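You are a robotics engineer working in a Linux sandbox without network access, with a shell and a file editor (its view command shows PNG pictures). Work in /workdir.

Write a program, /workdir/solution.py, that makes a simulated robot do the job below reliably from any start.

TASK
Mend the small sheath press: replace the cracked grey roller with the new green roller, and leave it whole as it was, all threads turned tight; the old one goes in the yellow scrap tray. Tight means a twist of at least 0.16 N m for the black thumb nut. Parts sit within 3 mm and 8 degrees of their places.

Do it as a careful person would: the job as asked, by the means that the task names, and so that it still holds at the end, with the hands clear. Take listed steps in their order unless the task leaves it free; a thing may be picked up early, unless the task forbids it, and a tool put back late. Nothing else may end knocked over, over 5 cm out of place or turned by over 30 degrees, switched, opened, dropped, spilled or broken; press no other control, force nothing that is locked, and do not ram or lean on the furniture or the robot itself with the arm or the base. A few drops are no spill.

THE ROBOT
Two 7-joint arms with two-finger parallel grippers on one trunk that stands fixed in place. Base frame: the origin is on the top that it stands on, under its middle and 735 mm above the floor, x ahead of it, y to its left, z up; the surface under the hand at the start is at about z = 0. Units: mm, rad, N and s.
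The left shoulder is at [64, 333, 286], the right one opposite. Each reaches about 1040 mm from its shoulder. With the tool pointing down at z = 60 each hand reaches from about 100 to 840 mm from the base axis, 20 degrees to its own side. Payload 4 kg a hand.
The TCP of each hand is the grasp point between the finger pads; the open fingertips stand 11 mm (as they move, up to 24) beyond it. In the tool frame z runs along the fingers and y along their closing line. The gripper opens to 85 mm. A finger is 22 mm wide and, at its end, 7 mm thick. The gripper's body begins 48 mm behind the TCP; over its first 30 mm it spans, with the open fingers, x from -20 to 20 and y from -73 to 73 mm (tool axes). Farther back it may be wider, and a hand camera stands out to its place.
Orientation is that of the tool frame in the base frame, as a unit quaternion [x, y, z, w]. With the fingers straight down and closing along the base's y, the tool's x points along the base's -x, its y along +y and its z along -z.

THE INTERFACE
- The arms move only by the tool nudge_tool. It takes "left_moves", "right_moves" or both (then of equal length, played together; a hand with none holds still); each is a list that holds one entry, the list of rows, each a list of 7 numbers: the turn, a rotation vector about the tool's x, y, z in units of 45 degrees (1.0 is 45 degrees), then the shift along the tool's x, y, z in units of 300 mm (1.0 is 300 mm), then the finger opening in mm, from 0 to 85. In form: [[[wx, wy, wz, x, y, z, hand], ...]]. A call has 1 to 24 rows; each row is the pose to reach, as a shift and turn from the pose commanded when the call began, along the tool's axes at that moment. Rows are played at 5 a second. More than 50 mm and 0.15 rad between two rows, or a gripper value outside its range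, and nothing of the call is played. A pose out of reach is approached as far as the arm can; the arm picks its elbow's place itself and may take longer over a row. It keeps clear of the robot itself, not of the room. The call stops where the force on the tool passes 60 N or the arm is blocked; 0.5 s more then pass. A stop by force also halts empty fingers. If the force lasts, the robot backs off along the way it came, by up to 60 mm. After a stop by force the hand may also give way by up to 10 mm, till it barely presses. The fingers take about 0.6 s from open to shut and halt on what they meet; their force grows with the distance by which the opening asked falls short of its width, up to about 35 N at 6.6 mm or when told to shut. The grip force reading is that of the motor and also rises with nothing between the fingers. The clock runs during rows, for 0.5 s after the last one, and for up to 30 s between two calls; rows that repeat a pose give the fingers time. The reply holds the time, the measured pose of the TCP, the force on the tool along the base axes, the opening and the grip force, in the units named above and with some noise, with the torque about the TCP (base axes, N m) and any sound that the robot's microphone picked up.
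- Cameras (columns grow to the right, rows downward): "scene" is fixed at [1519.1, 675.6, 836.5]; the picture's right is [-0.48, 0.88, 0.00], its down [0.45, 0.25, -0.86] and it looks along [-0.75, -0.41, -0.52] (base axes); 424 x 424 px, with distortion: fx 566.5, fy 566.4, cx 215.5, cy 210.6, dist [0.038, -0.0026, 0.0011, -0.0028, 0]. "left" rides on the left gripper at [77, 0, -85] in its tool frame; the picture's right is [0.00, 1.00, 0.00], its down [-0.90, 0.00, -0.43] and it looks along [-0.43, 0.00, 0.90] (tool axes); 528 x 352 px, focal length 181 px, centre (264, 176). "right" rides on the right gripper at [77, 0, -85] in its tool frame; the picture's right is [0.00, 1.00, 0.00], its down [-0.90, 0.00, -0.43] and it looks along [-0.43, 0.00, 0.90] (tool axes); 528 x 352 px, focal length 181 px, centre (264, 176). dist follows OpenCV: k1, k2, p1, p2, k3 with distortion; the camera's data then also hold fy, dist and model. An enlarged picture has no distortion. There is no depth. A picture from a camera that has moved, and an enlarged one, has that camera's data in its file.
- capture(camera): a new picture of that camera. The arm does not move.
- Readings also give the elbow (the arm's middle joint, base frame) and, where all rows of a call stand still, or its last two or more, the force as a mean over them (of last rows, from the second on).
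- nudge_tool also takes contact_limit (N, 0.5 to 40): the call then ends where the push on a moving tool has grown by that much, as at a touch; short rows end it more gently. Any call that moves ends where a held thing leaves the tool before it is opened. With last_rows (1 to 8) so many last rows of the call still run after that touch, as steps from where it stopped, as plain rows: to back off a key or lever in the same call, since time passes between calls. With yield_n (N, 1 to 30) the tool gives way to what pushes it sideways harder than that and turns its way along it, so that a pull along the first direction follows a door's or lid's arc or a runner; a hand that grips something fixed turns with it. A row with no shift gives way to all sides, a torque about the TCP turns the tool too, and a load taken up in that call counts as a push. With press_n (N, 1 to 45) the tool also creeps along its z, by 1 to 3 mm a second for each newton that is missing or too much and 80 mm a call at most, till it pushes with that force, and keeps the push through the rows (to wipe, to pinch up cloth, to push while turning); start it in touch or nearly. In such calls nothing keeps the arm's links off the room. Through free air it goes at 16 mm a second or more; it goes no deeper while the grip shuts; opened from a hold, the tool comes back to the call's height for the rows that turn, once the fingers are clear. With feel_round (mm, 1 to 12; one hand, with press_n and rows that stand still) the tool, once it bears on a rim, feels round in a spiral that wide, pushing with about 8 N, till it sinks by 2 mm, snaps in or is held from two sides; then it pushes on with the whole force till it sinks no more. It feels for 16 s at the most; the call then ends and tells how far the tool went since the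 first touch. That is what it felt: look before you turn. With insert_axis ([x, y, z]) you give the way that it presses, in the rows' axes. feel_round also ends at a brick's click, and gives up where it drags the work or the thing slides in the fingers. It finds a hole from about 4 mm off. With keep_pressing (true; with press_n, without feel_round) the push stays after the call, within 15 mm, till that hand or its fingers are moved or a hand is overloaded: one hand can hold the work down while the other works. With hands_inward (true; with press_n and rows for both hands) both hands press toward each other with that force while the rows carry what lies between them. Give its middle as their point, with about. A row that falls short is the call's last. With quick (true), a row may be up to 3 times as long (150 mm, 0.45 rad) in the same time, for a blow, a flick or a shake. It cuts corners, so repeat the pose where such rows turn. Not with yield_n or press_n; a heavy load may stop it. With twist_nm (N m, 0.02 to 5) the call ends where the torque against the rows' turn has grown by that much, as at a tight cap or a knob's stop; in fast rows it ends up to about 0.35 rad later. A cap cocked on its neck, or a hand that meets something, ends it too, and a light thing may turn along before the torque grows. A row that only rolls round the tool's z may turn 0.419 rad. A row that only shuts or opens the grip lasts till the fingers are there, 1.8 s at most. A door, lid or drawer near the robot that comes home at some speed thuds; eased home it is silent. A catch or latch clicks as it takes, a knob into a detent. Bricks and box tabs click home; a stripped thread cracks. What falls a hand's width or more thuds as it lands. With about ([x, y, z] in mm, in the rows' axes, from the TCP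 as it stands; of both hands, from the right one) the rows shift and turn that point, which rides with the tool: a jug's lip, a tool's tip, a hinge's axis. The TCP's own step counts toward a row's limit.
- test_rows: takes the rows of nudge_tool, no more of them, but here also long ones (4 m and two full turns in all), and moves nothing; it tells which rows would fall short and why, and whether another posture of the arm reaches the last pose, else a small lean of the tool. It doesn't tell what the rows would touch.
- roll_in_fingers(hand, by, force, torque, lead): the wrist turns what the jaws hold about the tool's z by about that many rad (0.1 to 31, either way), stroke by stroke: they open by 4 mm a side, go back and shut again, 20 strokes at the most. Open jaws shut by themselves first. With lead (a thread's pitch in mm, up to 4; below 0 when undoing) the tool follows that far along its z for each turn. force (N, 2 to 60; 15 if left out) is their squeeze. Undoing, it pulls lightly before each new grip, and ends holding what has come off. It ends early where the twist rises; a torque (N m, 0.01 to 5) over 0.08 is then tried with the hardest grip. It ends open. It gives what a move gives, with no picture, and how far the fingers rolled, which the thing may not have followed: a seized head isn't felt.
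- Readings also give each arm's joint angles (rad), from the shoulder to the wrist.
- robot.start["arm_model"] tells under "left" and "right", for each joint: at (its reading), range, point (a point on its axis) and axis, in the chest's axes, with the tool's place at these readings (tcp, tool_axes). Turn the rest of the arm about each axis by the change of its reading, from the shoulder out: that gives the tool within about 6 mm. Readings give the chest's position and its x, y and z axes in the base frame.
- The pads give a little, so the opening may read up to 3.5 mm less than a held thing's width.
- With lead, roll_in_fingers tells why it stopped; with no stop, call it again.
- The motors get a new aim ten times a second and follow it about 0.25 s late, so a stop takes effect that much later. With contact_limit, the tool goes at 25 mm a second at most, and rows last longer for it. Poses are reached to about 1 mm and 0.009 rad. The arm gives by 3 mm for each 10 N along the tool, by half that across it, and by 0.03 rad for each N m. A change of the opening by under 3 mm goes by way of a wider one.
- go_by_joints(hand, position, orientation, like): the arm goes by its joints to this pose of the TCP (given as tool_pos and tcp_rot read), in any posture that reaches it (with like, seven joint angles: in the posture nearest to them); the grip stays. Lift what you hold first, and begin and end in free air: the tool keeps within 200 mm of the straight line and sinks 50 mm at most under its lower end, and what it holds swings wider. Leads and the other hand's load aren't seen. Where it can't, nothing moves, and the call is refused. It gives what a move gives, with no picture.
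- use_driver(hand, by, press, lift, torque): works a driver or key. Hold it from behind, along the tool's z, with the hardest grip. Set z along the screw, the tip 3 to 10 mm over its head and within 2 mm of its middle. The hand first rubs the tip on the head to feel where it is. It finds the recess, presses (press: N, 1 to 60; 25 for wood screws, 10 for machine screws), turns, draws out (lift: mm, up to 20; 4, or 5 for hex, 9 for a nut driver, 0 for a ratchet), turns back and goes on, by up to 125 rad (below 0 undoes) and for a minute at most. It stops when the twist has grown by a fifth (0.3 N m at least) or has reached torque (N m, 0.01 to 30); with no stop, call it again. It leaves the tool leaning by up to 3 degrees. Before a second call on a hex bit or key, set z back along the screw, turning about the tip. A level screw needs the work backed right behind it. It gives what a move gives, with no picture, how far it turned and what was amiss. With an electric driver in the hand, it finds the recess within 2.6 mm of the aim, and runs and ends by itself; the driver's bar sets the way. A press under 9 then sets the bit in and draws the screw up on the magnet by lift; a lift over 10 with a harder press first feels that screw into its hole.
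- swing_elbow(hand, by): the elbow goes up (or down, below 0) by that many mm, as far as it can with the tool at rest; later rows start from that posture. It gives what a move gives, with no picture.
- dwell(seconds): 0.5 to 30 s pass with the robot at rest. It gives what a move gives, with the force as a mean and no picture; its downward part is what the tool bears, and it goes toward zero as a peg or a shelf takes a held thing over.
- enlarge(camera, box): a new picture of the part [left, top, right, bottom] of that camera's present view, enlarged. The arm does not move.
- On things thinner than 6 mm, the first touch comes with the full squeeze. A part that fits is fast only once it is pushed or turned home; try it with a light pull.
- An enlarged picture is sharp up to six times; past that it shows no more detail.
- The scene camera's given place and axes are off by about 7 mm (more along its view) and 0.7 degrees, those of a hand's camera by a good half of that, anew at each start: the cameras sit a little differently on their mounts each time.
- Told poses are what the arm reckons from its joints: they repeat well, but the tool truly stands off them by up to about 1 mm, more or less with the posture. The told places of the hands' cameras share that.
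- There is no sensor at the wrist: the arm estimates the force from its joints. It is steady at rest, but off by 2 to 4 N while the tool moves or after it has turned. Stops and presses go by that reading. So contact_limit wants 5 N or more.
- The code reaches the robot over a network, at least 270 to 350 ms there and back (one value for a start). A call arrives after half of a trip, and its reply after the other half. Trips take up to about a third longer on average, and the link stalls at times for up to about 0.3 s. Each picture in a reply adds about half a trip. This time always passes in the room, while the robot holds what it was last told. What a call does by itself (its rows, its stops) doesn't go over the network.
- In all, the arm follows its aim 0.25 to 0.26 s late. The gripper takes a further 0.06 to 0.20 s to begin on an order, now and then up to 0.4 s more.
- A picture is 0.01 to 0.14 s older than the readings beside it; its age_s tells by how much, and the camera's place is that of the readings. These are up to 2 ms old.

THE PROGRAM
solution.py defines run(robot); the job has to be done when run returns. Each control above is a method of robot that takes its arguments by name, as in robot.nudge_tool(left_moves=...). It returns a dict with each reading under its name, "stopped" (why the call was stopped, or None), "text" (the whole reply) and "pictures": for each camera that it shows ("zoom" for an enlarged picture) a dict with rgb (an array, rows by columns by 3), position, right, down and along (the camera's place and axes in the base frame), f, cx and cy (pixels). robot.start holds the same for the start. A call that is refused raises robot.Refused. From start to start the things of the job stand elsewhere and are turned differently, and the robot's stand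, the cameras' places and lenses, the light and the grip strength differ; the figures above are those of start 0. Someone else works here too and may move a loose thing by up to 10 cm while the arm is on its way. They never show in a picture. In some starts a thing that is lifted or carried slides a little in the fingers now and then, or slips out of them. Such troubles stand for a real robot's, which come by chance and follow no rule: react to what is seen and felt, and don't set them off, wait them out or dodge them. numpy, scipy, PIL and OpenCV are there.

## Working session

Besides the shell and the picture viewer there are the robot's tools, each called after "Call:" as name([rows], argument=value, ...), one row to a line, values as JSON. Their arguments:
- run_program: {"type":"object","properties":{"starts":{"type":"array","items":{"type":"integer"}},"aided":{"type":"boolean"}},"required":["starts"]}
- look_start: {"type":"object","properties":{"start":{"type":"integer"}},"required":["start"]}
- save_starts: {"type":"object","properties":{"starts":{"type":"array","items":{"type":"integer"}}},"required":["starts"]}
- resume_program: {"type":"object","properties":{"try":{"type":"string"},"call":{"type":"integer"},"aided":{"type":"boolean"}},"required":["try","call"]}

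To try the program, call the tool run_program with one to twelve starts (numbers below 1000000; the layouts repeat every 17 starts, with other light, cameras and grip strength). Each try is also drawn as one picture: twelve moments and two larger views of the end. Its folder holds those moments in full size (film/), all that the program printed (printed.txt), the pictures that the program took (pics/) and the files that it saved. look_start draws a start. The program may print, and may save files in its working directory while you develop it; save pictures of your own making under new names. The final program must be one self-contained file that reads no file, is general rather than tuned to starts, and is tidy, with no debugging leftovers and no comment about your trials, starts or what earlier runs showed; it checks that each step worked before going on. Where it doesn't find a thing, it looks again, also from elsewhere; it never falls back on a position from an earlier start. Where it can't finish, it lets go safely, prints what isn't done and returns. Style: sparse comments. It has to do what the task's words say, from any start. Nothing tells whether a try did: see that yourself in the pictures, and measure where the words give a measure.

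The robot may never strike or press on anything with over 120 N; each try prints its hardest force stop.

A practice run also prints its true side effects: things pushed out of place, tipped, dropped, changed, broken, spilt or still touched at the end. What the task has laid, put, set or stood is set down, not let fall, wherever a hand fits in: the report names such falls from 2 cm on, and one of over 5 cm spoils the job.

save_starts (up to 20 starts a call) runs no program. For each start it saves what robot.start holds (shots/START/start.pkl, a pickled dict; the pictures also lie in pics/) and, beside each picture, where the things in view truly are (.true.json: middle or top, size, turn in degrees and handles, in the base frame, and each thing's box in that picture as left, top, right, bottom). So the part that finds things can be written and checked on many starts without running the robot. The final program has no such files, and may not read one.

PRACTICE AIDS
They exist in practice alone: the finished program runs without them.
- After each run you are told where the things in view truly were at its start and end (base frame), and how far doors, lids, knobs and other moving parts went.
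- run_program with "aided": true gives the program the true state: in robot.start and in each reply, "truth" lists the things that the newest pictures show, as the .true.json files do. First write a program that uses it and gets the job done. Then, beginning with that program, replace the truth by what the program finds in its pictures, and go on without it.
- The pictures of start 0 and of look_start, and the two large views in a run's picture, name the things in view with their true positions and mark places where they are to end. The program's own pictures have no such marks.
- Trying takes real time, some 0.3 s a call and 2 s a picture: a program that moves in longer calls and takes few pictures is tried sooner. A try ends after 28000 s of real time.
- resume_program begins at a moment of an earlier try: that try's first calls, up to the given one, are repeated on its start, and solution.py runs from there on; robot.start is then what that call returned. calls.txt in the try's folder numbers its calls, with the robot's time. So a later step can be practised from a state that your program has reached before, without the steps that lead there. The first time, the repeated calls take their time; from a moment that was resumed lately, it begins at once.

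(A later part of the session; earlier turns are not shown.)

```bash
cd /workdir; cat src/d_vision.py src/e_arm.py src/f_cell.py
```

```text
LENS = frame((76.8, 0, -85), np.array([[0, 1, 0], [-0.9026, 0, -0.4305], [-0.4305, 0, 0.9026]]).T)
PICTURE, FOCAL = np.array([528, 352]), 180.8
LOOSE = (6, 6, 6, 10, 10, 10)

# Ranges of log(red / green), log(blue / green) and log(green), all relative to the work board.
COLOURS = {
    'blue': ((-0.6, -0.15), (0.25, 0.8), (-2.2, 0.1)),
    'green': ((-1.2, -0.4), (-0.8, -0.1), (-1.8, 0.4)),
    'red': ((0.65, 1.7), (-0.7, 0.3), (-2.8, -0.3)),
    'yellow': ((0.08, 0.32), (-1.9, -0.65), (-1.5, 0.5)),
    'brass': ((-0.05, 0.6), (-1.8, -0.45), (-2.2, 0.4)),
    'black': ((-0.1, 0.2), (-0.2, 0.3), (-3.5, -0.85)),
    'grey': ((-0.03, 0.12), (-0.08, 0.15), (-1.5, -0.2)),
    'steel': ((-0.12, 0.05), (0.03, 0.25), (-0.9, 0.8)),
    'board': ((-0.06, 0.08), (-0.17, 0.07), (-1.1, 0.6)),
}


class View:
    """An undistorted picture from the hand's camera."""

    mount = np.eye(4)
    white = np.array([170.0, 153, 123])

    def __init__(self, picture, opening):
        self.rgb = np.asarray(picture['rgb'], np.float32)
        self.tone = np.sqrt(self.rgb + 4)
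        self.f, self.centre = picture['f'], np.array([picture['cx'], picture['cy']]) - 0.5
        axes = np.array([picture['right'], picture['down'], picture['along']]).T
        self.told = frame(picture['position'], Rotation.from_matrix(axes).as_matrix())
        self.tool = self.told @ inverse(LENS)
        self.hand = Thing(hand(round(opening)).shapes[:-1], self.tool)
        self.maps = {}

    @property
    def camera(self):
        return self.told @ View.mount

    @property
    def eye(self):
        return self.camera[:3, 3]

    def pixels(self, points):
        local = apply(inverse(self.camera), points)
        return self.centre + self.f * local[..., :2] / np.maximum(local[..., 2:], 1)

    def within(self, pixels):
        return ((pixels > 3) & (pixels < np.array(self.rgb.shape[1::-1]) - 4)).all(-1)

    def scale(self, point):
        return self.f / max(apply(inverse(self.camera), point)[2], 40)

    def sample(self, image, points):
        pixels = np.float32(self.pixels(points)).reshape(len(points), -1, 2)
        return cv2.remap(image, pixels, None, cv2.INTER_LINEAR).reshape(points.shape[:-1] + image.shape[2:])

    def shown(self, points, others):
        keep = self.within(self.pixels(points))
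        for other in [*others, self.hand]:
            keep[keep] = ~other.hides(self.eye, points[keep])
        return keep

    def outline(self, thing, others):
        """The thing's visible edge points, with their pixels and their normals in the picture."""
        scale = self.scale(thing.place)
        points, tangents = thing.edges(self.eye, np.clip(5 / scale, 1, 5))
        pixels = self.pixels(points)
        along = self.pixels(points + 0.1 * tangents) - pixels
        keep = self.shown(points, others) & (norm(along) > 0.02 * scale)
        return points[keep], pixels[keep], unit(along[keep]) @ [[0, 1], [-1, 0]]

    def surface(self, thing, others):
        """Visible points on the thing's faces, with the colour that each should have."""
        corners = self.pixels(thing.points).clip(0, self.rgb.shape[1::-1])
        low, high = corners.min(0), corners.max(0) + 1
        pixels = (low + high) / 2 + grid(np.sqrt(np.prod(high - low) / 400), *(high - low) / 2)
        ends = apply(self.camera, np.c_[(pixels - self.centre) / self.f, np.ones(len(pixels))])
        entries = thing.entry(self.eye, ends)
        colours = np.array([shape.colour or '' for shape in thing.shapes])[entries.argmin(0)]
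        hit = np.isfinite(entries.min(0)) & (colours != '')
        points = self.eye + (ends[hit] - self.eye) * entries.min(0)[hit, None]
        keep = self.shown(points, others)
        return points[keep], colours[hit][keep]

    def colour_map(self, colour):
        if colour not in self.maps:
            red, green, blue = np.log((cv2.GaussianBlur(self.rgb, None, 1) + 4) / (View.white + 4)).transpose(2, 0, 1)
            excess = 0
            for value, (low, high) in zip((red - green, blue - green, green), COLOURS[colour]):
                excess += (np.maximum(np.maximum(low - value, value - high), 0) / (0.15 * (high - low))) ** 2
            self.maps[colour] = np.float32(np.exp(-excess))
        return self.maps[colour]

    def edge_map(self, blur):
        """Edge strength by doubled direction, spread over so many pixels."""
        key = round(2 * np.log2(max(blur, 1)))
        if key not in self.maps:
            tone = cv2.GaussianBlur(self.tone, None, 0.8)
            gx, gy = (cv2.Sobel(tone, -1, *order, ksize=3, scale=0.25) for order in ((1, 0), (0, 1)))
            field = np.stack([(gx * gx - gy * gy).sum(2), (2 * gx * gy).sum(2)], -1)
            field /= norm(field)[..., None] + 0.6 ** 2
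            self.maps[key] = cv2.GaussianBlur(field, None, 2 ** (key / 2)) * 2 ** (key / 2) * 0.7
        return self.maps[key]

    def find_edges(self, pixels, normals, reach):
        """For each point, the way along its normal to the likeliest edge nearby, and that edge's strength."""
        half = int(2.5 * reach) + 4
        offsets = np.arange(-half, half + 1)
        line = pixels[:, None] + offsets[:, None] * normals[:, None]
        along = normals[:, None, ::-1] * [1, -1]
        profile = np.mean([cv2.remap(self.tone, np.float32(line + k * along), None, cv2.INTER_LINEAR, None, cv2.BORDER_REPLICATE)
                           for k in (-2, -1, 0, 1, 2)], axis=0)
        slope = norm(profile[:, 2:] - profile[:, :-2])
        left, middle, right = slope[:, :-2], slope[:, 1:-1], slope[:, 2:]
        where = offsets[2:-2] + (0.5 * (right - left) / np.maximum(2 * middle - left - right, 1e-6)).clip(-1, 1)
        strength = np.where((middle >= left) & (middle > right), middle ** 2 / (middle ** 2 + 0.5 ** 2), 0)
        best = np.argmax(strength * np.exp(-0.5 * (where / reach) ** 2), axis=1)[:, None]
        return np.take_along_axis(where, best, 1)[:, 0], np.take_along_axis(strength, best, 1)[:, 0]

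    def edge_scores(self, thing, shifts, step, others):
        points, _, normals = self.outline(thing, others)
        if len(points) < 8:
            return np.zeros(len(shifts))
        some = slice(None, None, len(points) // 120 + 1)
        points, (nx, ny) = points[some], normals[some].T
        found = self.sample(self.edge_map(0.5 * step * self.scale(thing.place)), points + shifts[:, None])
        return (found[..., 0] @ (nx * nx - ny * ny) + found[..., 1] @ (2 * nx * ny)) / len(points)

    def colour_scores(self, thing, shifts, others):
        points, colours = self.surface(thing, others)
        scores = []
        for colour in set(colours):
            patch = points[colours == colour]
            patch = patch[::len(patch) // (50 if len(shifts) > 1 else 400) + 1]
            scores.append(self.sample(self.colour_map(colour), patch + shifts[:, None]).mean(1))
        return np.mean(scores or [np.zeros(len(shifts))], axis=0)

    def match(self, thing, others):
        """How well the thing's outline and colours agree with the picture, from 0 to 1."""
        points, pixels, normals = self.outline(thing, others)
        if len(points) < 12:
            return 0.0
        reach = max(0.5 * self.scale(thing.place), 1.2)
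        offset, strength = self.find_edges(pixels, normals, reach)
        edges = np.mean(strength * np.exp(-0.5 * (offset / reach) ** 2))
        return edges * min(1, 0.3 + self.colour_scores(thing, np.zeros((1, 3)), others)[0])

    def likely(self, thing, shifts):
        """Those of the shifts that put the thing's middle most among its colour."""
        blur = 0.2 * thing.size[:2].mean() * self.scale(thing.middle)
        amount = self.sample(cv2.GaussianBlur(self.colour_map(thing.shapes[0].colour), None, blur), thing.middle + shifts)
        best = np.argsort(-amount)[:5000]
        return shifts[best[amount[best] > 0.005]]

    def refine(self, thing, poses, shifts, slack, others, count=2):
        """The match and pose of the best fit found round the given poses."""
        trials = [thing.at(pose) for pose in guesses([self], thing, poses, shifts, 2, others, count)]
        for trial in trials:
            fit([self], [trial], [slack], others, reach=2)
        return max(((self.match(trial, others), trial.pose) for trial in trials), key=lambda entry: entry[0])


def guesses(views, thing, poses, shifts, step, others, count, apart=3):
    """The best few of the poses, each tried at all the shifts, that differ from one another by so many mm."""
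    ranked = []
    for pose in poses:
        trial = thing.at(pose)
        scores = sum(view.edge_scores(trial, shifts, step, others) * (0.3 + view.colour_scores(trial, shifts, others))
                     for view in views)
        for _ in range(count):
            best = scores.argmax()
            ranked.append((scores[best], frame(shifts[best]) @ pose))
            scores[norm(shifts - shifts[best]) < max(3 * step, apart)] = -1
    chosen = []
    for _, pose in sorted(ranked, key=lambda entry: -entry[0]):
        points = thing.at(pose).points[::3]
        if all(thing.at(other).gap(points).max() > apart for other in chosen):
            chosen.append(pose)
        if len(chosen) == count:
            break
    return chosen


def locate(views, part, poses, others, count):
    """Ways in which the part may lie: found in the first view, then moved along that view's rays to suit the second."""
    long = part.size[0] > 100
    for pose in guesses(views[:1], part, poses, grid(2, 14, 14, 0), 2, others, count):
        trial = part.at(pose)
        fit(views[:1], [trial], [LOOSE], others, 2)
        ray, along = unit(trial.middle - views[0].eye), trial.pose[:3, 0]
        tips = np.radians(grid(part.turn_step, 24 * long)) * unit(np.cross(ray, along))
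        shifts = grid(2, 60, 20 * long) @ [ray, along]
        trial.pose = guesses(views, trial, [turn_about(trial.middle, tip) @ trial.pose for tip in tips], shifts, 2, others, 1)[0]
        for reach in (3, 1):
            fit(views, [trial], [LOOSE], others, reach)
        yield trial


def fit(views, things, slacks, others, reach, mount_slack=(0,) * 6, pads=()):
    """Moves the things, and the camera on its mount, so that their edges lie on those in the views.

    A slack holds the expected errors along and about a thing's own axes, in mm and degrees.
    Pads are pairs of a view and the finger pads in it."""
    slack = np.ravel(np.array([*slacks, mount_slack]) * [1, 1, 1, *np.radians([1, 1, 1])])
    stiffness = 1 / np.maximum(slack, 1e-6) ** 2
    total = np.zeros(len(slack))
    sightings = [(view, thing, k) for view in views for k, thing in enumerate(things)]
    sightings += [(view, thing, len(things)) for view, thing in pads]
    for width in [*np.geomspace(reach, 0.4, 6), 0.4, 0.4]:
        rows, errors, weights = [np.zeros((0, len(slack)))], [[]], [[]]
        for view, thing, k in sightings:
            points, pixels, normals = view.outline(thing, [*things[:k], *things[k + 1:], *others])
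            if not len(points):
                continue
            scale = view.scale(points.mean(0))
            offset, strength = view.find_edges(pixels, normals, max(width * scale, 1.2))
            local = apply(inverse(view.camera), points)
            pull = np.c_[normals, -(normals * local[:, :2]).sum(1) / local[:, 2]] * view.f / local[:, 2:]
            push = pull @ view.camera[:3, :3].T @ thing.pose[:3, :3]
            row = np.zeros((len(points), len(slack)))
            row[:, 6 * k:6 * k + 6] = np.c_[push, np.cross(apply(inverse(thing.pose), points), push)]
            row[:, -6:] = -np.c_[pull, np.cross(local, pull)]
            noise = max(0.8 * width * scale, 0.8)
            rows.append(row / noise)
            errors.append(offset / noise)
            weights.append(strength / 4)
        rows, errors, weights = np.concatenate(rows), np.concatenate(errors), np.concatenate(weights)
        step = np.zeros(len(slack))
        for _ in range(4):
            weighted = rows.T * weights / (1 + (errors - rows @ step) ** 2) ** 2
            step = np.linalg.solve(weighted @ rows + np.diag(stiffness), weighted @ errors - stiffness * total)
        total += step
        *changes, mount_change = [frame(part[:3], turn(part[3:])) for part in step.reshape(-1, 6)]
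        for thing, change in zip(things, changes):
            thing.pose = thing.pose @ change
        if any(mount_slack):
            View.mount = View.mount @ mount_change


POSTURE = [0.5, 0.3, 0.5, 1.3, -0.2, 1.5, 0]


class Trouble(Exception):
    """A step has not worked."""


def between(start, end, roll, step):
    """Poses from start to end, for a last joint that begins at roll and is to end near the middle of its range."""
    change = start[:3, :3].T @ end[:3, :3]
    axis = np.cross(Z, change[:, 2])
    swing = unit(axis) * np.arctan2(norm(axis), change[2, 2])
    rest = turn(-swing) @ change
    twist = np.arctan2(rest[1, 0], rest[0, 0])
    if abs(twist) > 0.6:
        twist = (twist + roll + np.pi) % (2 * np.pi) - np.pi - roll
    way = end[:3, 3] - start[:3, 3]
    count = int(max(norm(way) / step, np.hypot(twist, norm(swing)) / 0.135)) + 1
    return [frame(start[:3, 3] + way * k, start[:3, :3] @ turn(swing * k) @ turn(Z * twist * k))
            for k in np.arange(1, count + 1) / count]


class Arm:
    def __init__(self, robot, side, reading):
        self.robot, self.side = robot, side
        self.take_up(reading)
        self.opening = min(self.width, 85)
        model = robot.start['arm_model'][side]
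        shoulder, elbow, wrist = np.array(model['point'])[[1, 3, 5]]
        self.shoulder = reading['chest position'] + shoulder @ np.array(reading['chest axes'])
        self.links = norm(elbow - shoulder), norm(wrist - elbow), norm(model['tcp'] - wrist)

    def read(self, name):
        return np.array(self.reading[f'{self.side}_{name}'], float)

    @property
    def pose(self):
        return frame(self.read('tool_pos'), Rotation.from_quat(self.read('tcp_rot')).as_matrix())

    @property
    def width(self):
        return float(self.read('grip_width'))

    def take_up(self, reading):
        """Goes on from a pose that the robot chose."""
        self.reading = reading
        self.aim, self.readings = self.pose, 1

    def strain(self, poses):
        """A cost for poses near the arm's limits, with the elbow up. It is infinite beyond them."""
        upper, fore, tool = self.links
        along = poses[..., :3, 2]
        stretch = poses[..., :3, 3] - tool * along - self.shoulder
        length, out = norm(stretch), unit(stretch)
        slope = np.arccos(np.clip((fore ** 2 + length ** 2 - upper ** 2) / (2 * fore * length), -1, 1))[..., None]
        bend = angle(out * np.cos(slope) + unit(out * out[..., 2:] - Z) * np.sin(slope), along)
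        spare = upper + fore - length
        cost = np.maximum(35 - spare, 0) / 8 + np.maximum(20 - bend, 0) / 10 + np.maximum(bend - 98, 0) / 5
        return np.where((length > 247) & (spare > 13) & (bend < 110), cost, np.inf)

    def reaches(self, poses):
        return np.isfinite(self.strain(np.asarray(poses))).all()

    def path(self, start, end, step):
        return between(start, end, self.read('joint angles')[6], step)

    def play(self, poses, **options):
        """Runs through the poses, and tells why it stopped short if it did."""
        for first in range(0, len(poses), 22):
            part = poses[first:first + 22]
            changes = [inverse(self.aim) @ pose for pose in part]
            rows = [[*turn_vector(change[:3, :3]) / (np.pi / 4), *change[:3, 3] / 300, self.opening] for change in changes]
            self.reading = self.robot.nudge_tool(**{f'{self.side}_moves': [np.array(rows).tolist()]}, **options)
            stop = self.reading['stopped'] or 'out of reach' in self.reading['text'] and 'out of reach'
            if stop and "row's line" in stop:
                line = [pose for pair in zip([self.aim, *part], part) for pose in self.path(*pair, 0.2)]
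                self.aim = min(line, key=lambda pose: norm(pose[:3, 3] - self.read('tool_pos')))
            elif stop:
                self.take_up(self.reading)
            else:
                self.aim = part[-1]
            if stop:
                return stop
        return None

    def sweep(self, poses):
        """Plays poses in free air, where the readings also tell what pose is being commanded."""
        stop = self.play(poses)
        if not stop:
            self.readings += 1
            error = inverse(self.aim) @ self.pose
            self.aim = self.aim @ frame(error[:3, 3] / self.readings, turn(turn_vector(error[:3, :3]) / self.readings))
        return stop

    def move(self, pose, step=40):
        stop = self.sweep(self.path(self.aim, pose, step))
        if stop:
            raise Trouble(f'a move was stopped ({stop})')

    def home_in(self, pose):
        """Comes down to the pose in short steps, each of which makes up for the error of the last."""
        for height in (12, 8, 4, 0):
            self.move(raised(pose, height), 5)
            self.take_up(self.reading)

    def go_by_joints(self, pose):
        orientation = Rotation.from_matrix(pose[:3, :3]).as_quat().tolist()
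        self.take_up(self.robot.go_by_joints(hand=self.side, position=pose[:3, 3].tolist(), orientation=orientation, like=POSTURE))

    def raise_elbow(self):
        if abs(self.read('joint angles')[2]) > 0.9:
            self.take_up(self.robot.swing_elbow(hand=self.side, by=300))

    def probe(self, pose, force, step=4):
        """Moves gently, and tells whether something was met."""
        return bool(self.play(self.path(self.aim, pose, step), contact_limit=force))

    def grip(self, opening):
        self.opening = opening
        self.play([self.aim])

    def roll(self, **settings):
        self.take_up(self.robot.roll_in_fingers(hand=self.side, **settings))
        stop = self.reading['stopped'] or ''
        self.opening = 0 if 'still held' in stop else self.width
        return stop

    def look(self, points=None):
        """A view enlarged on the points, or of all that the camera shows."""
        size, middle = PICTURE, PICTURE / 2
        if points is not None:
            local = apply(inverse(self.pose @ LENS @ View.mount), points)
            pixels = (middle + FOCAL * local[:, :2] / np.maximum(local[:, 2:], 1)).clip(0, PICTURE)
            size = PICTURE * np.clip((np.ptp(pixels, axis=0) / PICTURE).max(), 1 / 6, 1)
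            middle = ((pixels.min(0) + pixels.max(0)) / 2).clip(size / 2, PICTURE - size / 2)
        box = np.r_[middle - size / 2, middle + size / 2].round().astype(int).tolist()
        return View(self.robot.enlarge(camera=self.side, box=box)['pictures']['zoom'], self.width)



def hover(tool):
    return raised(tool @ shift(z=-35), 25)


class Cell:
    """The arm, what it knows of its work place, and how it gets about in it."""

    def __init__(self, robot):
        self.robot = robot
        self.arm = self.press = self.facing = None
        self.held = self.hold = self.girth = None
        self.unknown_things = []

    @property
    def parts(self):
        raise NotImplementedError

    def on_press(self, pose):
        return inverse(self.press.pose) @ pose

    def on_board(self, x, y):
        return apply(self.press.pose, [x, y, 0])

    def over_press(self, part):
        x, y, z = apply(inverse(self.press.pose), part.points).T
        return ((abs(x) < 130) & (abs(y) < 32) & (z > 70)).any()

    def others(self, part=None):
        return [self.press] + [other for other in self.parts if other.pose is not None and other.name != (part and part.name)]

    def obstacles(self, part=None, wary=False):
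        """The ground and all that stands on it. To be wary is to avoid also the places where something may be."""
        fixed = [GROUND, CHOCKS_AND_AXLE, PEGS, LEAFLET] + [CRANK_CIRCLE] * wary
        return [Thing(shapes, self.press.pose) for shapes in fixed] + self.others(part) + self.unknown_things * wary

    def awkward(self, tools):
        """A cost for leaning the tool, for turning the wrist far and for straining the arm."""
        yaw = angle(tools[..., :3, 0] * [1, 1, 0], self.facing[:, 0])
        return lean_of(tools) / 8 + yaw / 100 + np.where(yaw > 140, np.inf, 0) + self.arm.strain(tools)

    def free(self, tool, margin):
        if not self.arm.reaches(tool):
            return False
        moving = [hand(round(max(self.arm.width, self.arm.opening))).at(tool)]
        if self.held:
            moving.append(self.held.at(tool @ self.hold))
        return all(thing.clear_of(self.obstacles(self.held, wary=margin > 4), margin) for thing in moving)

    def lifted(self, tool, height):
        """The pose raised to this height, and moved towards or from the shoulder as far as eases the arm."""
        tool = raised(tool, max(height - self.on_press(tool)[2, 3], 0))
        inward = unit((self.arm.shoulder - tool[:3, 3]) * [1, 1, 0])
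        ways = np.arange(-120, 250, 5)
        poses = np.array([frame(inward * way) @ tool for way in ways])
        return poses[np.argmin(self.arm.strain(poses) + abs(ways) / 12)]

    def route(self, goal, lowest):
        """A way up, across and down, as low as is clear of everything."""
        arm = self.arm
        heights = [height for height in (0, 105, 140, 180, 210, 240, 270, 320) if height >= lowest]
        for (margin, least), height in itertools.product(((12, 2), (5, -2)), heights):
            start, end = self.lifted(arm.aim, height), self.lifted(goal, height)
            if not height:
                start, end = arm.aim, goal
            if (all(self.free(pose, margin) for pose in [start] + arm.path(start, end, 15))
                    and all(self.free(pose, least) for pose in arm.path(arm.aim, start, 20) + arm.path(goal, end, 20))):
                legs = [leg for leg in ((arm.aim, start), (start, end), (end, goal)) if not np.allclose(*leg)]
                return [pose for leg in legs for pose in arm.path(*leg, 30 if self.held else 45)] or [goal]
        raise Trouble('there is no clear way')

    def travel(self, goal, lowest=105):
        self.arm.raise_elbow()
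        for _ in range(3):
            far = norm((goal - self.arm.aim)[:2, 3]) > 30
            stop = self.arm.sweep(self.route(goal, lowest * far))
            self.check_grip()
            if not stop:
                return
            if norm(self.arm.read('ft_force')) > 15:
                break
        raise Trouble(f'a move was stopped ({stop})')

    def check_grip(self):
        part = self.held
        if part and self.arm.width < 4:
            part.pose, self.held = self.arm.pose @ self.hold, None
            self.lose(part)
            raise Trouble(f'the {part.name} has slipped out')
        if part and abs(self.arm.width - self.girth) > 5:
            self.girth = self.arm.width
            raise Trouble(f'the {part.name} has turned in the fingers')

    def lose(self, part):
        part.pose, part.sure, part.hint = None, False, self.on_press(part.pose)[:2, 3]
```

```bash
cd /workdir; cat src/g_sight.py src/h_handle.py
```

```text
FAIR_MATCH, GOOD_MATCH, SURE_MATCH = 0.35, 0.55, 0.78
FIRST_LOOKS = [frame(place) @ spin(Y, -15) @ DOWN for place in ((560, 200, 380), (520, 0, 400), (520, 420, 380))]
BOARD_LOOKS = ((300, 20), (120, 130), (-120, 130), (-300, 20), (-100, -80), (130, -80), (430, 20))


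class Lookout(Cell):
    """Finds things with the left hand's camera."""

    def look(self, points=None):
        view = self.arm.look(points)
        if self.held:
            self.held.pose = view.tool @ self.hold
        return view

    def get_ready(self, fitted):
        """Takes the right hand out of the way, finds the press and calibrates the camera on it."""
        right = Arm(self.robot, 'right', self.robot.start)
        right.play(right.path(right.aim, shift(-40, -260, max(400 - right.aim[2, 3], 0)) @ right.aim, 40))
        self.arm = Arm(self.robot, 'left', right.reading)
        pads = []
        for pose in FIRST_LOOKS:
            self.arm.go_by_joints(pose)
            pads = pads or self.calibrate_on_pads()
            if self.find_press() and self.measure_press(fitted, pads):
                return
        raise Trouble('the press was not found')

    def calibrate_on_pads(self):
        View.mount, pads = np.eye(4), []
        for opening in (45, 85):
            self.arm.grip(opening)
            self.arm.grip(opening)
            for sign in (-1, 1):
                pad = apply(self.arm.pose, [0, sign * (opening / 2 + 3), fingertip(opening) - 18])
                view = self.look(padded(pad[None], 22))
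                view.hand = Thing(pad_seams(self.arm.width), view.tool)
                pads.append((view, view.hand))
        shifts = grid(1.5, 13.5, 13.5, 15)
        scores = sum(view.edge_scores(pad, shifts @ view.told[:3, :3].T, 1.5, []) for view, pad in pads)
        View.mount = frame(-shifts[scores.argmax()])
        fit([], [], [], [], 1.5, (3, 3, 3, 0.3, 0.3, 0.3), pads)
        return pads

    def find_press(self):
        view = self.look()
        whole = Thing(PRESS + FITTED_PARTS, shift(*view.tool[:2, 3], 12))
        shifts = view.likely(whole, grid(6, 330, 330, 0))
        if not len(shifts):
            return False
        for pose in guesses([view], whole, [whole.pose @ spin(Z, yaw) for yaw in range(0, 360, 6)], shifts, 6, [], 4, 18):
            zoom = self.look(padded(whole.at(pose).points, 15))
            poses = [pose @ spin(Z, yaw + flip) for yaw in range(-6, 7, 2) for flip in (0, 180)]
            match, pose = zoom.refine(whole, poses, grid(2, 12, 12, 4), (3, 3, 3, 0, 0, 2), [])
            if match > GOOD_MATCH:
                self.press = Thing(PRESS, pose)
                outward = pose[:3, 0] @ (pose[:3, 3] - self.arm.shoulder) > 0
                self.facing = (pose @ spin(Z, 0 if outward else 180) @ DOWN)[:3, :3]
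                return True
        return False

    def measure_press(self, fitted, pads):
        for part in fitted:
            part.pose = self.press.pose @ part.seat
        views = []
        for x, height, yaw in ((0, 280, 90), (0, 280, -90), (0, 280, 0), (STUD_X, 235, 0), (-STUD_X, 235, 0)):
            self.travel(frame(apply(self.press.pose, [x, 0, height]), turn(Z * np.radians(yaw)) @ self.facing))
            near = norm(self.press.points - apply(self.press.pose, [x, 0, 130])) < (60 if x else 200)
            views.append(self.look(padded(self.press.points[near], 25)))
        board = apply(self.press.pose, grid(10, 150, 130, 0) + [0, 50, 0])
        samples = [view.sample(view.rgb, board[view.shown(board, self.others())]) for view in views[:3]]
        View.white = np.median(np.concatenate(samples), axis=0)
        clues = [part for part in fitted if isinstance(part, (Nut, Bar))]
        rest = [part for part in fitted if part not in clues]
        slacks = [(3, 3, 3, 0, 0, 2)] + [part.slack for part in clues]
        for reach in (3, 1):
            fit(views, [self.press, *clues], slacks, rest, reach, (1, 1, 1, 0.4, 0.4, 0.4), pads)
        for part in fitted:
            part.pose, part.sure = self.press.pose @ part.seat, True
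        return min(view.match(self.press, fitted) for view in views) > FAIR_MATCH

    def sight_press(self, x):
        """The press's pose as it shows from where the hand now is, at its end towards x."""
        press, others = self.press.at(self.press.pose), self.others()[1:]
        local = skeleton(tuple(PRESS))
        view = self.look(padded(press.points[(local[:, 0] * np.sign(x) > 70) & (local[:, 2] > 100)], 5))
        fit([view], [press], [(1.5, 1.5, 0.2, 0, 0, 0.05)], others, 1.5)
        if view.match(press, others) < FAIR_MATCH:
            raise Trouble('the press is not where it was')
        return press.pose

    def vantage(self, point, distances, yaw=0, aside=0):
        """A free pose of the tool that shows the point, or None."""
        axis = np.cross(unit((point - self.arm.shoulder) * [1, 1, 0]), Z)
        for distance in distances:
            poses = np.array([frame(point, turn(axis * np.radians(lean)) @ turn(Z * np.radians(yaw)) @ self.facing)
                              @ shift(aside, 0, -distance) for lean in range(-20, 61, 4)])
            costs = self.awkward(poses)
            for best in np.argsort(costs)[:3]:
                if np.isfinite(costs[best]) and self.free(poses[best], 15):
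                    return poses[best]
        return None

    def viewpoint(self, part, views):
        """A pose from which the part is seen well, and from another side than in these views."""
        distances = 110 + 0.4 * part.size.max() + np.array([0, 60, 130])
        poses = [self.vantage(part.middle, distances, yaw, aside) for yaw in range(-90, 91, 45) for aside in (0, 60)]

        def worth(pose):
            eye = (pose @ LENS)[:3, 3]
            hidden = np.any([other.hides(eye, part.points) for other in self.others(part)], axis=0).mean()
            parallax = min([45] + [angle(eye - part.middle, view.eye - part.middle) for view in views])
            return parallax / 45 - 2 * hidden - norm(eye - part.middle) / 500 - self.awkward(pose) / 10

        poses = [pose for pose in poses if pose is not None]
        if not poses:
            raise Trouble(f'the {part.name} cannot be looked at')
        return max(poses, key=worth)

    def track(self, part):
        """Measures the part where and as it is thought to lie, and tells whether it is there."""
        view = self.look(padded(part.points, 10))
        match, pose = view.refine(part, [part.pose], grid(2, 8, 8, 0), part.slack, self.others(part))
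        part.sure = match > GOOD_MATCH
        if part.sure:
            part.pose = pose
        return part.sure

    def credit(self, trial, views):
        """How well a part that lies so explains the views."""
        others, points = self.others(trial), trial.points
        sunk = -min(0, *(other.gap(points).min() for other in self.obstacles(trial)))
        matches = [view.match(trial, others) * min(1, 0.6 + view.shown(points, others).mean()) for view in views]
        return np.mean(matches) - np.ptp(matches) / 4 - max(sunk - 2.5, 0) / 20

    def survey(self, part, first=None):
        """Measures the part from two sides, however it lies about there, and tells whether it is there."""
        views = [first] if first else []
        while len(views) < 2:
            self.travel(self.viewpoint(part, views))
            views.append(self.look(padded(part.points, 30)))
        others, found = self.others(part), []
        if not first:
            found += locate(views, part, [part.pose @ spin(Y, tilt) for tilt in (-10, 0, 10)], others, 2)
        if max((self.credit(trial, views) for trial in found), default=0) < SURE_MATCH:
            found += [trial for guise in part.guises() for trial in locate(views, guise, guise.attitudes(3), others, 5)]
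        best = max(found, key=lambda trial: self.credit(trial, views))
        part.sure = self.credit(best, views) > GOOD_MATCH
        if part.sure:
            part.pose = max((best.pose @ twin for twin in part.twins()), key=lambda pose: pose[2, 2] - abs(pose[2, 1]))
            if isinstance(part, Block):
                self.check_spring(part, views)
        return part.sure

    def check_spring(self, block, views):
        """Sees whether the block still bears its spring."""
        spring = block.spring.at(block.pose @ block.spring_seat)
        others = [other for other in self.others(block) if other is not block.spring] + [Thing(Block.bare, block.pose)]
        red = np.concatenate([view.sample(view.colour_map('red'), points) for view in views
                              for points in [view.surface(spring, others)[0]] if len(points)] + [np.ones(5)])
        block.shapes = Block.sprung if red.mean() > 0.4 else Block.bare
        if block.shapes is Block.sprung or block.spring.pose is None:
            block.spring.pose = spring.pose
            self.lose(block.spring)

    def places_near(self, point, step, others):
        """Places round the point, on the ground and on top of known things."""
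        level = point + grid(step, 190, 190, 0)
        level = level[apply(inverse(self.press.pose), level)[:, 1] > LEAFLET_EDGE]
        heights = [((1 - thing.entry(point + 1e6 * Z, level).min(0)) * 1e6).clip(-20) for thing in [self.obstacles()[0], *others]]
        ground, top = heights[0], np.max(heights, axis=0)
        return np.concatenate([level + ground[:, None] * Z, (level + top[:, None] * Z)[top > ground]])

    def scan(self, part, point):
        """Searches the present view round the point for the part."""
        view, others = self.look(), self.others(part)
        step = 5 if isinstance(part, Tray) else 3
        poses = [frame(point, self.press.pose[:3, :3]) @ pose for pose in part.level_poses()]
        shifts = self.places_near(point, step, others) - point
        shifts = view.likely(part.at(poses[0]), shifts[view.shown(part.at(poses[0]).middle + shifts, others)])
        sightings = []
        for pose in guesses([view], part, poses, shifts, step, [], 5, 12) if len(shifts) else []:
            trial = part.at(pose)
            zoom = self.look(padded(trial.points, 25))
            sightings.append((*zoom.refine(trial, trial.attitudes(), grid(2, 8, 8, 0), LOOSE, others), zoom))
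            if sightings[-1][0] > SURE_MATCH:
                break
        try:
            for match, part.pose, zoom in sorted(sightings, key=lambda sighting: -sighting[0])[:3]:
                if match > FAIR_MATCH and self.survey(part, zoom):
                    break
        finally:
            part.pose = part.pose if part.sure else None
        return part.sure

    def seek(self, part):
        """Looks for the part, first where it was and then all over the board."""
        if not self.held:
            self.arm.opening = 85
        if part.pose is not None:
            if self.survey(part):
                return
            self.lose(part)
        looks = [(part.hint, yaw) for yaw in (0, 80, -80)]
        looks += [(place, 0) for place in sorted(BOARD_LOOKS, key=lambda place: norm(np.subtract(place, part.hint)))]
        for place, yaw in looks:
            point = self.on_board(*place)
            pose = self.vantage(point, (220, 280, 170), yaw + 10 * CHANCE.normal())
            if pose is not None:
                self.travel(pose, lowest=210)
                if self.scan(part, point):
                    return
        raise Trouble(f'the {part.name} was not found')


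class Handler(Lookout):
    """Picks things up and sets them down."""

    def fits(self, part, tool, width, room, margin=1.5):
        """Whether the hand, open by so much more than the width, can come to the tool's pose and shut on the part there."""
        obstacles = self.obstacles(part)
        way = [tool, tool @ shift(z=-15), tool @ shift(z=-35), hover(tool)]
        return (self.arm.reaches(way)
                and hand(round(width)).at(tool).clear_of(obstacles, 0.5)
                and all(hand(round(width + room)).at(pose).clear_of(obstacles[1:], margin)
                        and hand(round(width + room)).at(pose).clear_of([part], 1) for pose in way))

    @staticmethod
    def levelled(part):
        """The part's pose, set upright about the place of the grip if it leans only a little."""
        if angle(part.pose[:3, 2], Z) > (3 if part.size[0] > 100 else 7):
            return part.pose
        return turn_about(apply(part.pose, part.contact * Z), np.cross(part.pose[:3, 2], Z)) @ part.pose

    def grasps_for(self, part, most_regrasps=9):
        """The twins of the part's frame and the numbers of the grasps that may suit it where it lies, best first."""
        twins = np.array(part.twins())
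        tools = self.levelled(part) @ twins[:, None] @ part.grasps
        twin, grasp = np.nonzero((lean_of(tools) < MOST_LEAN) & (part.regrasps <= most_regrasps))
        tools = tools[twin, grasp]
        crank = Thing(CRANK_CIRCLE, self.press.pose).gap(tools[:, :3, 3] - 50 * tools[:, :3, 2])
        costs = part.costs[grasp] + self.awkward(tools) + 10 * abs(tools[:, 2, 1]) + (30 - crank).clip(0) / 10
        costs += min(part.misses, 4) * CHANCE.random(len(costs))
        ground = min(part.points[:, 2].min() + 1, self.press.place[2])
        costs[lowest_of_hand(tools, part.width) < ground] = np.inf
        return [(twins[twin[k]], grasp[k]) for k in np.argsort(costs)[:np.isfinite(costs).sum()]]

    def plan_grasp(self, part):
        for (twin, grasp), room in itertools.product(self.grasps_for(part), (16, 8)):
            if self.fits(part, self.levelled(part) @ twin @ part.grasps[grasp], part.widths[grasp], room):
                return twin, part.grasps[grasp], part.widths[grasp], room
        raise Trouble(f'the {part.name} cannot be gripped where it lies')

    def approach(self, part):
        """Brings the open fingers round the part, and gives the grasp and the part's width there."""
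        for _ in range(5):
            twin, grasp, width, room = self.plan_grasp(part)
            self.arm.opening = round(width + room)
            planned = self.levelled(part) @ twin @ grasp
            self.travel(hover(planned))
            if not self.track(part):
                self.seek(part)
                continue
            tool = self.levelled(part) @ twin @ grasp
            if norm(tool[:3, 3] - planned[:3, 3]) < 6 and self.fits(part, raised(tool, 1), width, room, 0.5):
                part.pose = part.pose @ twin
                self.arm.move(tool @ shift(z=-35))
                if self.arm.probe(tool, 10) and norm(self.arm.pose[:3, 3] - tool[:3, 3]) > 3:
                    raise Trouble(f'the fingers met something at the {part.name}')
                return grasp, width
        raise Trouble(f'the {part.name} does not stay in its place')

    def pick(self, part):
        try:
            grasp, width = self.approach(part)
            self.arm.grip(0)
            if abs(self.arm.width - width + 0.5) > 3:
                raise Trouble(f'the fingers missed the {part.name}')
        except Trouble:
            part.misses += 1
            raise
        part.misses = 0
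        self.take(part, grasp)

    def take(self, part, grasp):
        self.held, self.hold, self.girth = part, inverse(grasp), self.arm.width
        self.lift()
        self.insist_on_hold()

    def lift(self):
        """Lifts the held part clear: straight up if that way is free, or else back along the fingers."""
        arm, part = self.arm, self.held
        part.pose = arm.pose @ self.hold
        if self.over_press(part):
            goal = raised(arm.aim, max(part.mouth + 17 - self.on_press(part.pose)[2, 3], 20))
        else:
            goals = [self.lifted(raised(arm.aim, 35), 0), raised(arm.aim @ shift(z=-45), 8)]
            goal = max(goals, key=lambda goal: all(self.free(pose, -2) for pose in arm.path(arm.aim, goal, 10)))
        for force in (12, 20, 25):
            stopped = arm.probe(goal, force, 5)
            self.check_grip()
            if not stopped:
                return
        raise Trouble(f'the {part.name} is stuck')

    def measure_hold(self):
        """Measures how the part sits in the fingers, and tells whether that could be seen."""
        part = self.held
        points = part.at(self.arm.pose @ self.hold).points
        views = [self.look(padded(points, 8))]
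        ahead = apply(inverse(self.arm.pose), points)[:, 0]
        if ahead.max() > 50:
            views.append(self.look(padded(points[ahead > min(ahead.max(), 105) - 35], 8)))
        tool, closing = views[0].tool, abs(self.hold[1, :3])
        slack = np.r_[3 - 2.6 * closing, 0.7 + 4.3 * closing] * (np.array(part.slack) > 0)
        for reach, leans, enough in ((4, [0], 0.65), (16, range(-60, 61, 5), GOOD_MATCH)):
            poses = [tool @ turn_about(part.depth * Z, np.radians(lean) * Y) @ self.hold for lean in leans]
            match, pose = views[0].refine(part, poses, grid(2, reach, 0, reach) @ tool[:3, :3].T, slack, [])
            if match > enough:
                part.pose = pose
                fit(views, [part], [slack], [], 1.5)
                self.hold = inverse(tool) @ part.pose
                return True
        return False

    def insist_on_hold(self):
        if not self.measure_hold():
            raise Trouble(f'the {self.held.name} does not sit in the fingers as it should')

    def tool_for(self, pose):
        return pose @ inverse(self.hold)

    def footprint(self, pose):
        """Points of the board's top, in the press's frame, that the held part and the fingers need."""
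        tips = apply(self.tool_for(pose), [[0, side * (self.girth / 2 + 14), 20] for side in (-1, 1)])
        points = apply(inverse(self.press.pose), np.r_[self.held.at(pose).points, tips])[:, :2]
        centre, size, yaw = cv2.minAreaRect(np.float32(points))
        return apply(shift(*centre) @ spin(Z, yaw), grid(4, *np.add(size, 16) / 2, 0))

    def looks_bare(self, pose, view):
        points = apply(self.press.pose, self.footprint(pose))
        points = points[view.shown(points, self.obstacles()[1:])]
        return not len(points) or np.mean(view.sample(view.colour_map('board'), points) < 0.2) < 0.06

    def room_at(self, pose):
        """Whether the held part can be set down so, leaving room to grip it better than now and to grip its neighbours."""
        part, tool = self.held.at(pose), self.tool_for(pose)
        loose = self.obstacles(part, wary=True)[1:]
        hands = [hand(round(other.width + 16)).at(other.pose @ other.grasp()) for other in self.others(part)[1:]
                 if other.seat is not None and angle(other.pose[:3, 2], Z) < 10 and not self.over_press(other)]
        if not (part.clear_of(loose, 10) and part.clear_of(hands, 5) and self.arm.reaches(hover(tool))
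                and hand(round(self.girth + 16)).at(tool).clear_of(loose, 7) and BOARD.gap(self.footprint(pose)).max() < 0.1):
            return False
        grasps = self.grasps_for(part, part.quarter_turns(pose))[:8]
        tools = [(pose @ twin @ part.grasps[grasp], part.widths[grasp]) for twin, grasp in grasps]
        return any(self.arm.strain(tool) < 2 and self.fits(part, raised(tool, 1), width, 16, 7) for tool, width in tools)

    def gaps_at(self, spots, height):
        points = apply(self.press.pose, np.c_[spots, np.full(len(spots), height)])
        return np.min([thing.gap(points) for thing in self.obstacles(self.held, wary=True)[1:]], axis=0)

    def free_spot(self, views):
        """A pose on the board for the held part, as nearly upright as the grip allows."""
        part, spots = self.held, grid(15, 600, 350)
        spots = part.spot + spots[np.argsort(norm(spots))]
        spots = spots[BOARD.gap(np.c_[spots, np.full(len(spots), -1)]) < 0]
        spots = spots[self.gaps_at(spots, 10) > 10 + part.size.min() / 2]
        yaws = np.array([spin(Z, yaw) for yaw in range(0, 360, 15)])
        for rest in part.rests:
            low = lowest_of_hand(self.tool_for(rest), self.girth)
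            if lean_of(self.tool_for(rest)) > MOST_LEAN + 5 or low < -4:
                continue
            for x, y in spots:
                poses = self.press.pose @ shift(x, y, max(0.5 - low, 0)) @ yaws @ rest
                tools = self.tool_for(poses)
                costs = np.where(self.arm.strain(tools) < 2, self.awkward(tools), np.inf)
                for best in np.argsort(costs)[:min(9, np.isfinite(costs).sum())]:
                    if self.room_at(poses[best]) and all(self.looks_bare(poses[best], view) for view in views):
                        return poses[best]
        raise Trouble(f'there is no room for the {part.name}')

    def park(self):
        """Sets the held part down on a bare place of the board."""
        views = []
        for _ in range(4):
            pose = self.free_spot(views)
            self.travel(hover(self.tool_for(pose)))
            views.append(self.look())
            if self.looks_bare(pose, views[-1]):
                break
        self.set_down(pose)

    def set_down(self, pose):
        self.travel(raised(self.tool_for(pose), 20))
        self.insist_on_hold()
        tool = self.tool_for(pose)
        self.arm.move(raised(tool, 8))
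        if self.lower(raised(tool, -1.5)) > 6:
            self.unknown_things.append(self.held.at(pose))
            raise Trouble(f'the {self.held.name} met something on its way down')
        self.let_go()

    def put_down_by_feel(self):
        """Sets down what the fingers hold, however it hangs, on the most open place of the board."""
        spots = grid(20, 300, 140)
        tools = np.array([frame(self.on_board(*spot) + 140 * Z, self.facing) for spot in spots])
        self.travel(tools[np.argmax(self.gaps_at(spots, 30) - 20 * self.arm.strain(tools))], lowest=270)
        self.lower(raised(self.arm.aim, -120))
        self.let_go()

    def lower(self, tool):
        """Goes gently down to the pose, and tells by how much the tool stays above it."""
        for _ in range(4):
            before = self.arm.pose[2, 3]
            met = self.arm.probe(tool, 9, 3)
            self.check_grip()
            if not met or before - self.arm.pose[2, 3] < 0.7:
                break
        return self.arm.pose[2, 3] - tool[2, 3]

    def let_go(self):
        part, self.held = self.held, None
        part.pose, part.sure = self.arm.pose @ self.hold, False
        self.arm.grip(min(self.girth + 12, 85))
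        self.back_off()
        if angle(part.pose[:3, 2], Z) < 7 and not self.over_press(part):
            self.track(part)

    def back_off(self):
        clear = self.lifted(hover(self.arm.aim), 0)
        self.arm.probe(self.arm.aim @ shift(z=-25), 15, 5)
        self.arm.move(clear)

    def recover(self, attempt):
        """Empties the hand safely, lifts it clear and puts the arm's joints in order."""
        if self.held:
            self.check_grip()
            if not self.free(self.arm.aim, 12):
                self.lift()
            part = self.held
            if attempt < 3 and self.measure_hold():
                self.park()
            else:
                self.put_down_by_feel()
            part.sure = False
        elif not self.free(self.arm.aim, 15):
            self.arm.grip(min(max(self.arm.width, self.arm.opening) + 6, 85))
            self.back_off()
        self.travel(self.lifted(self.arm.aim, 300))
        if self.arm.read('joint angles')[5] < 0 or abs(self.arm.read('joint angles')[4]) > 1.5:
            self.arm.go_by_joints(FIRST_LOOKS[0])
```

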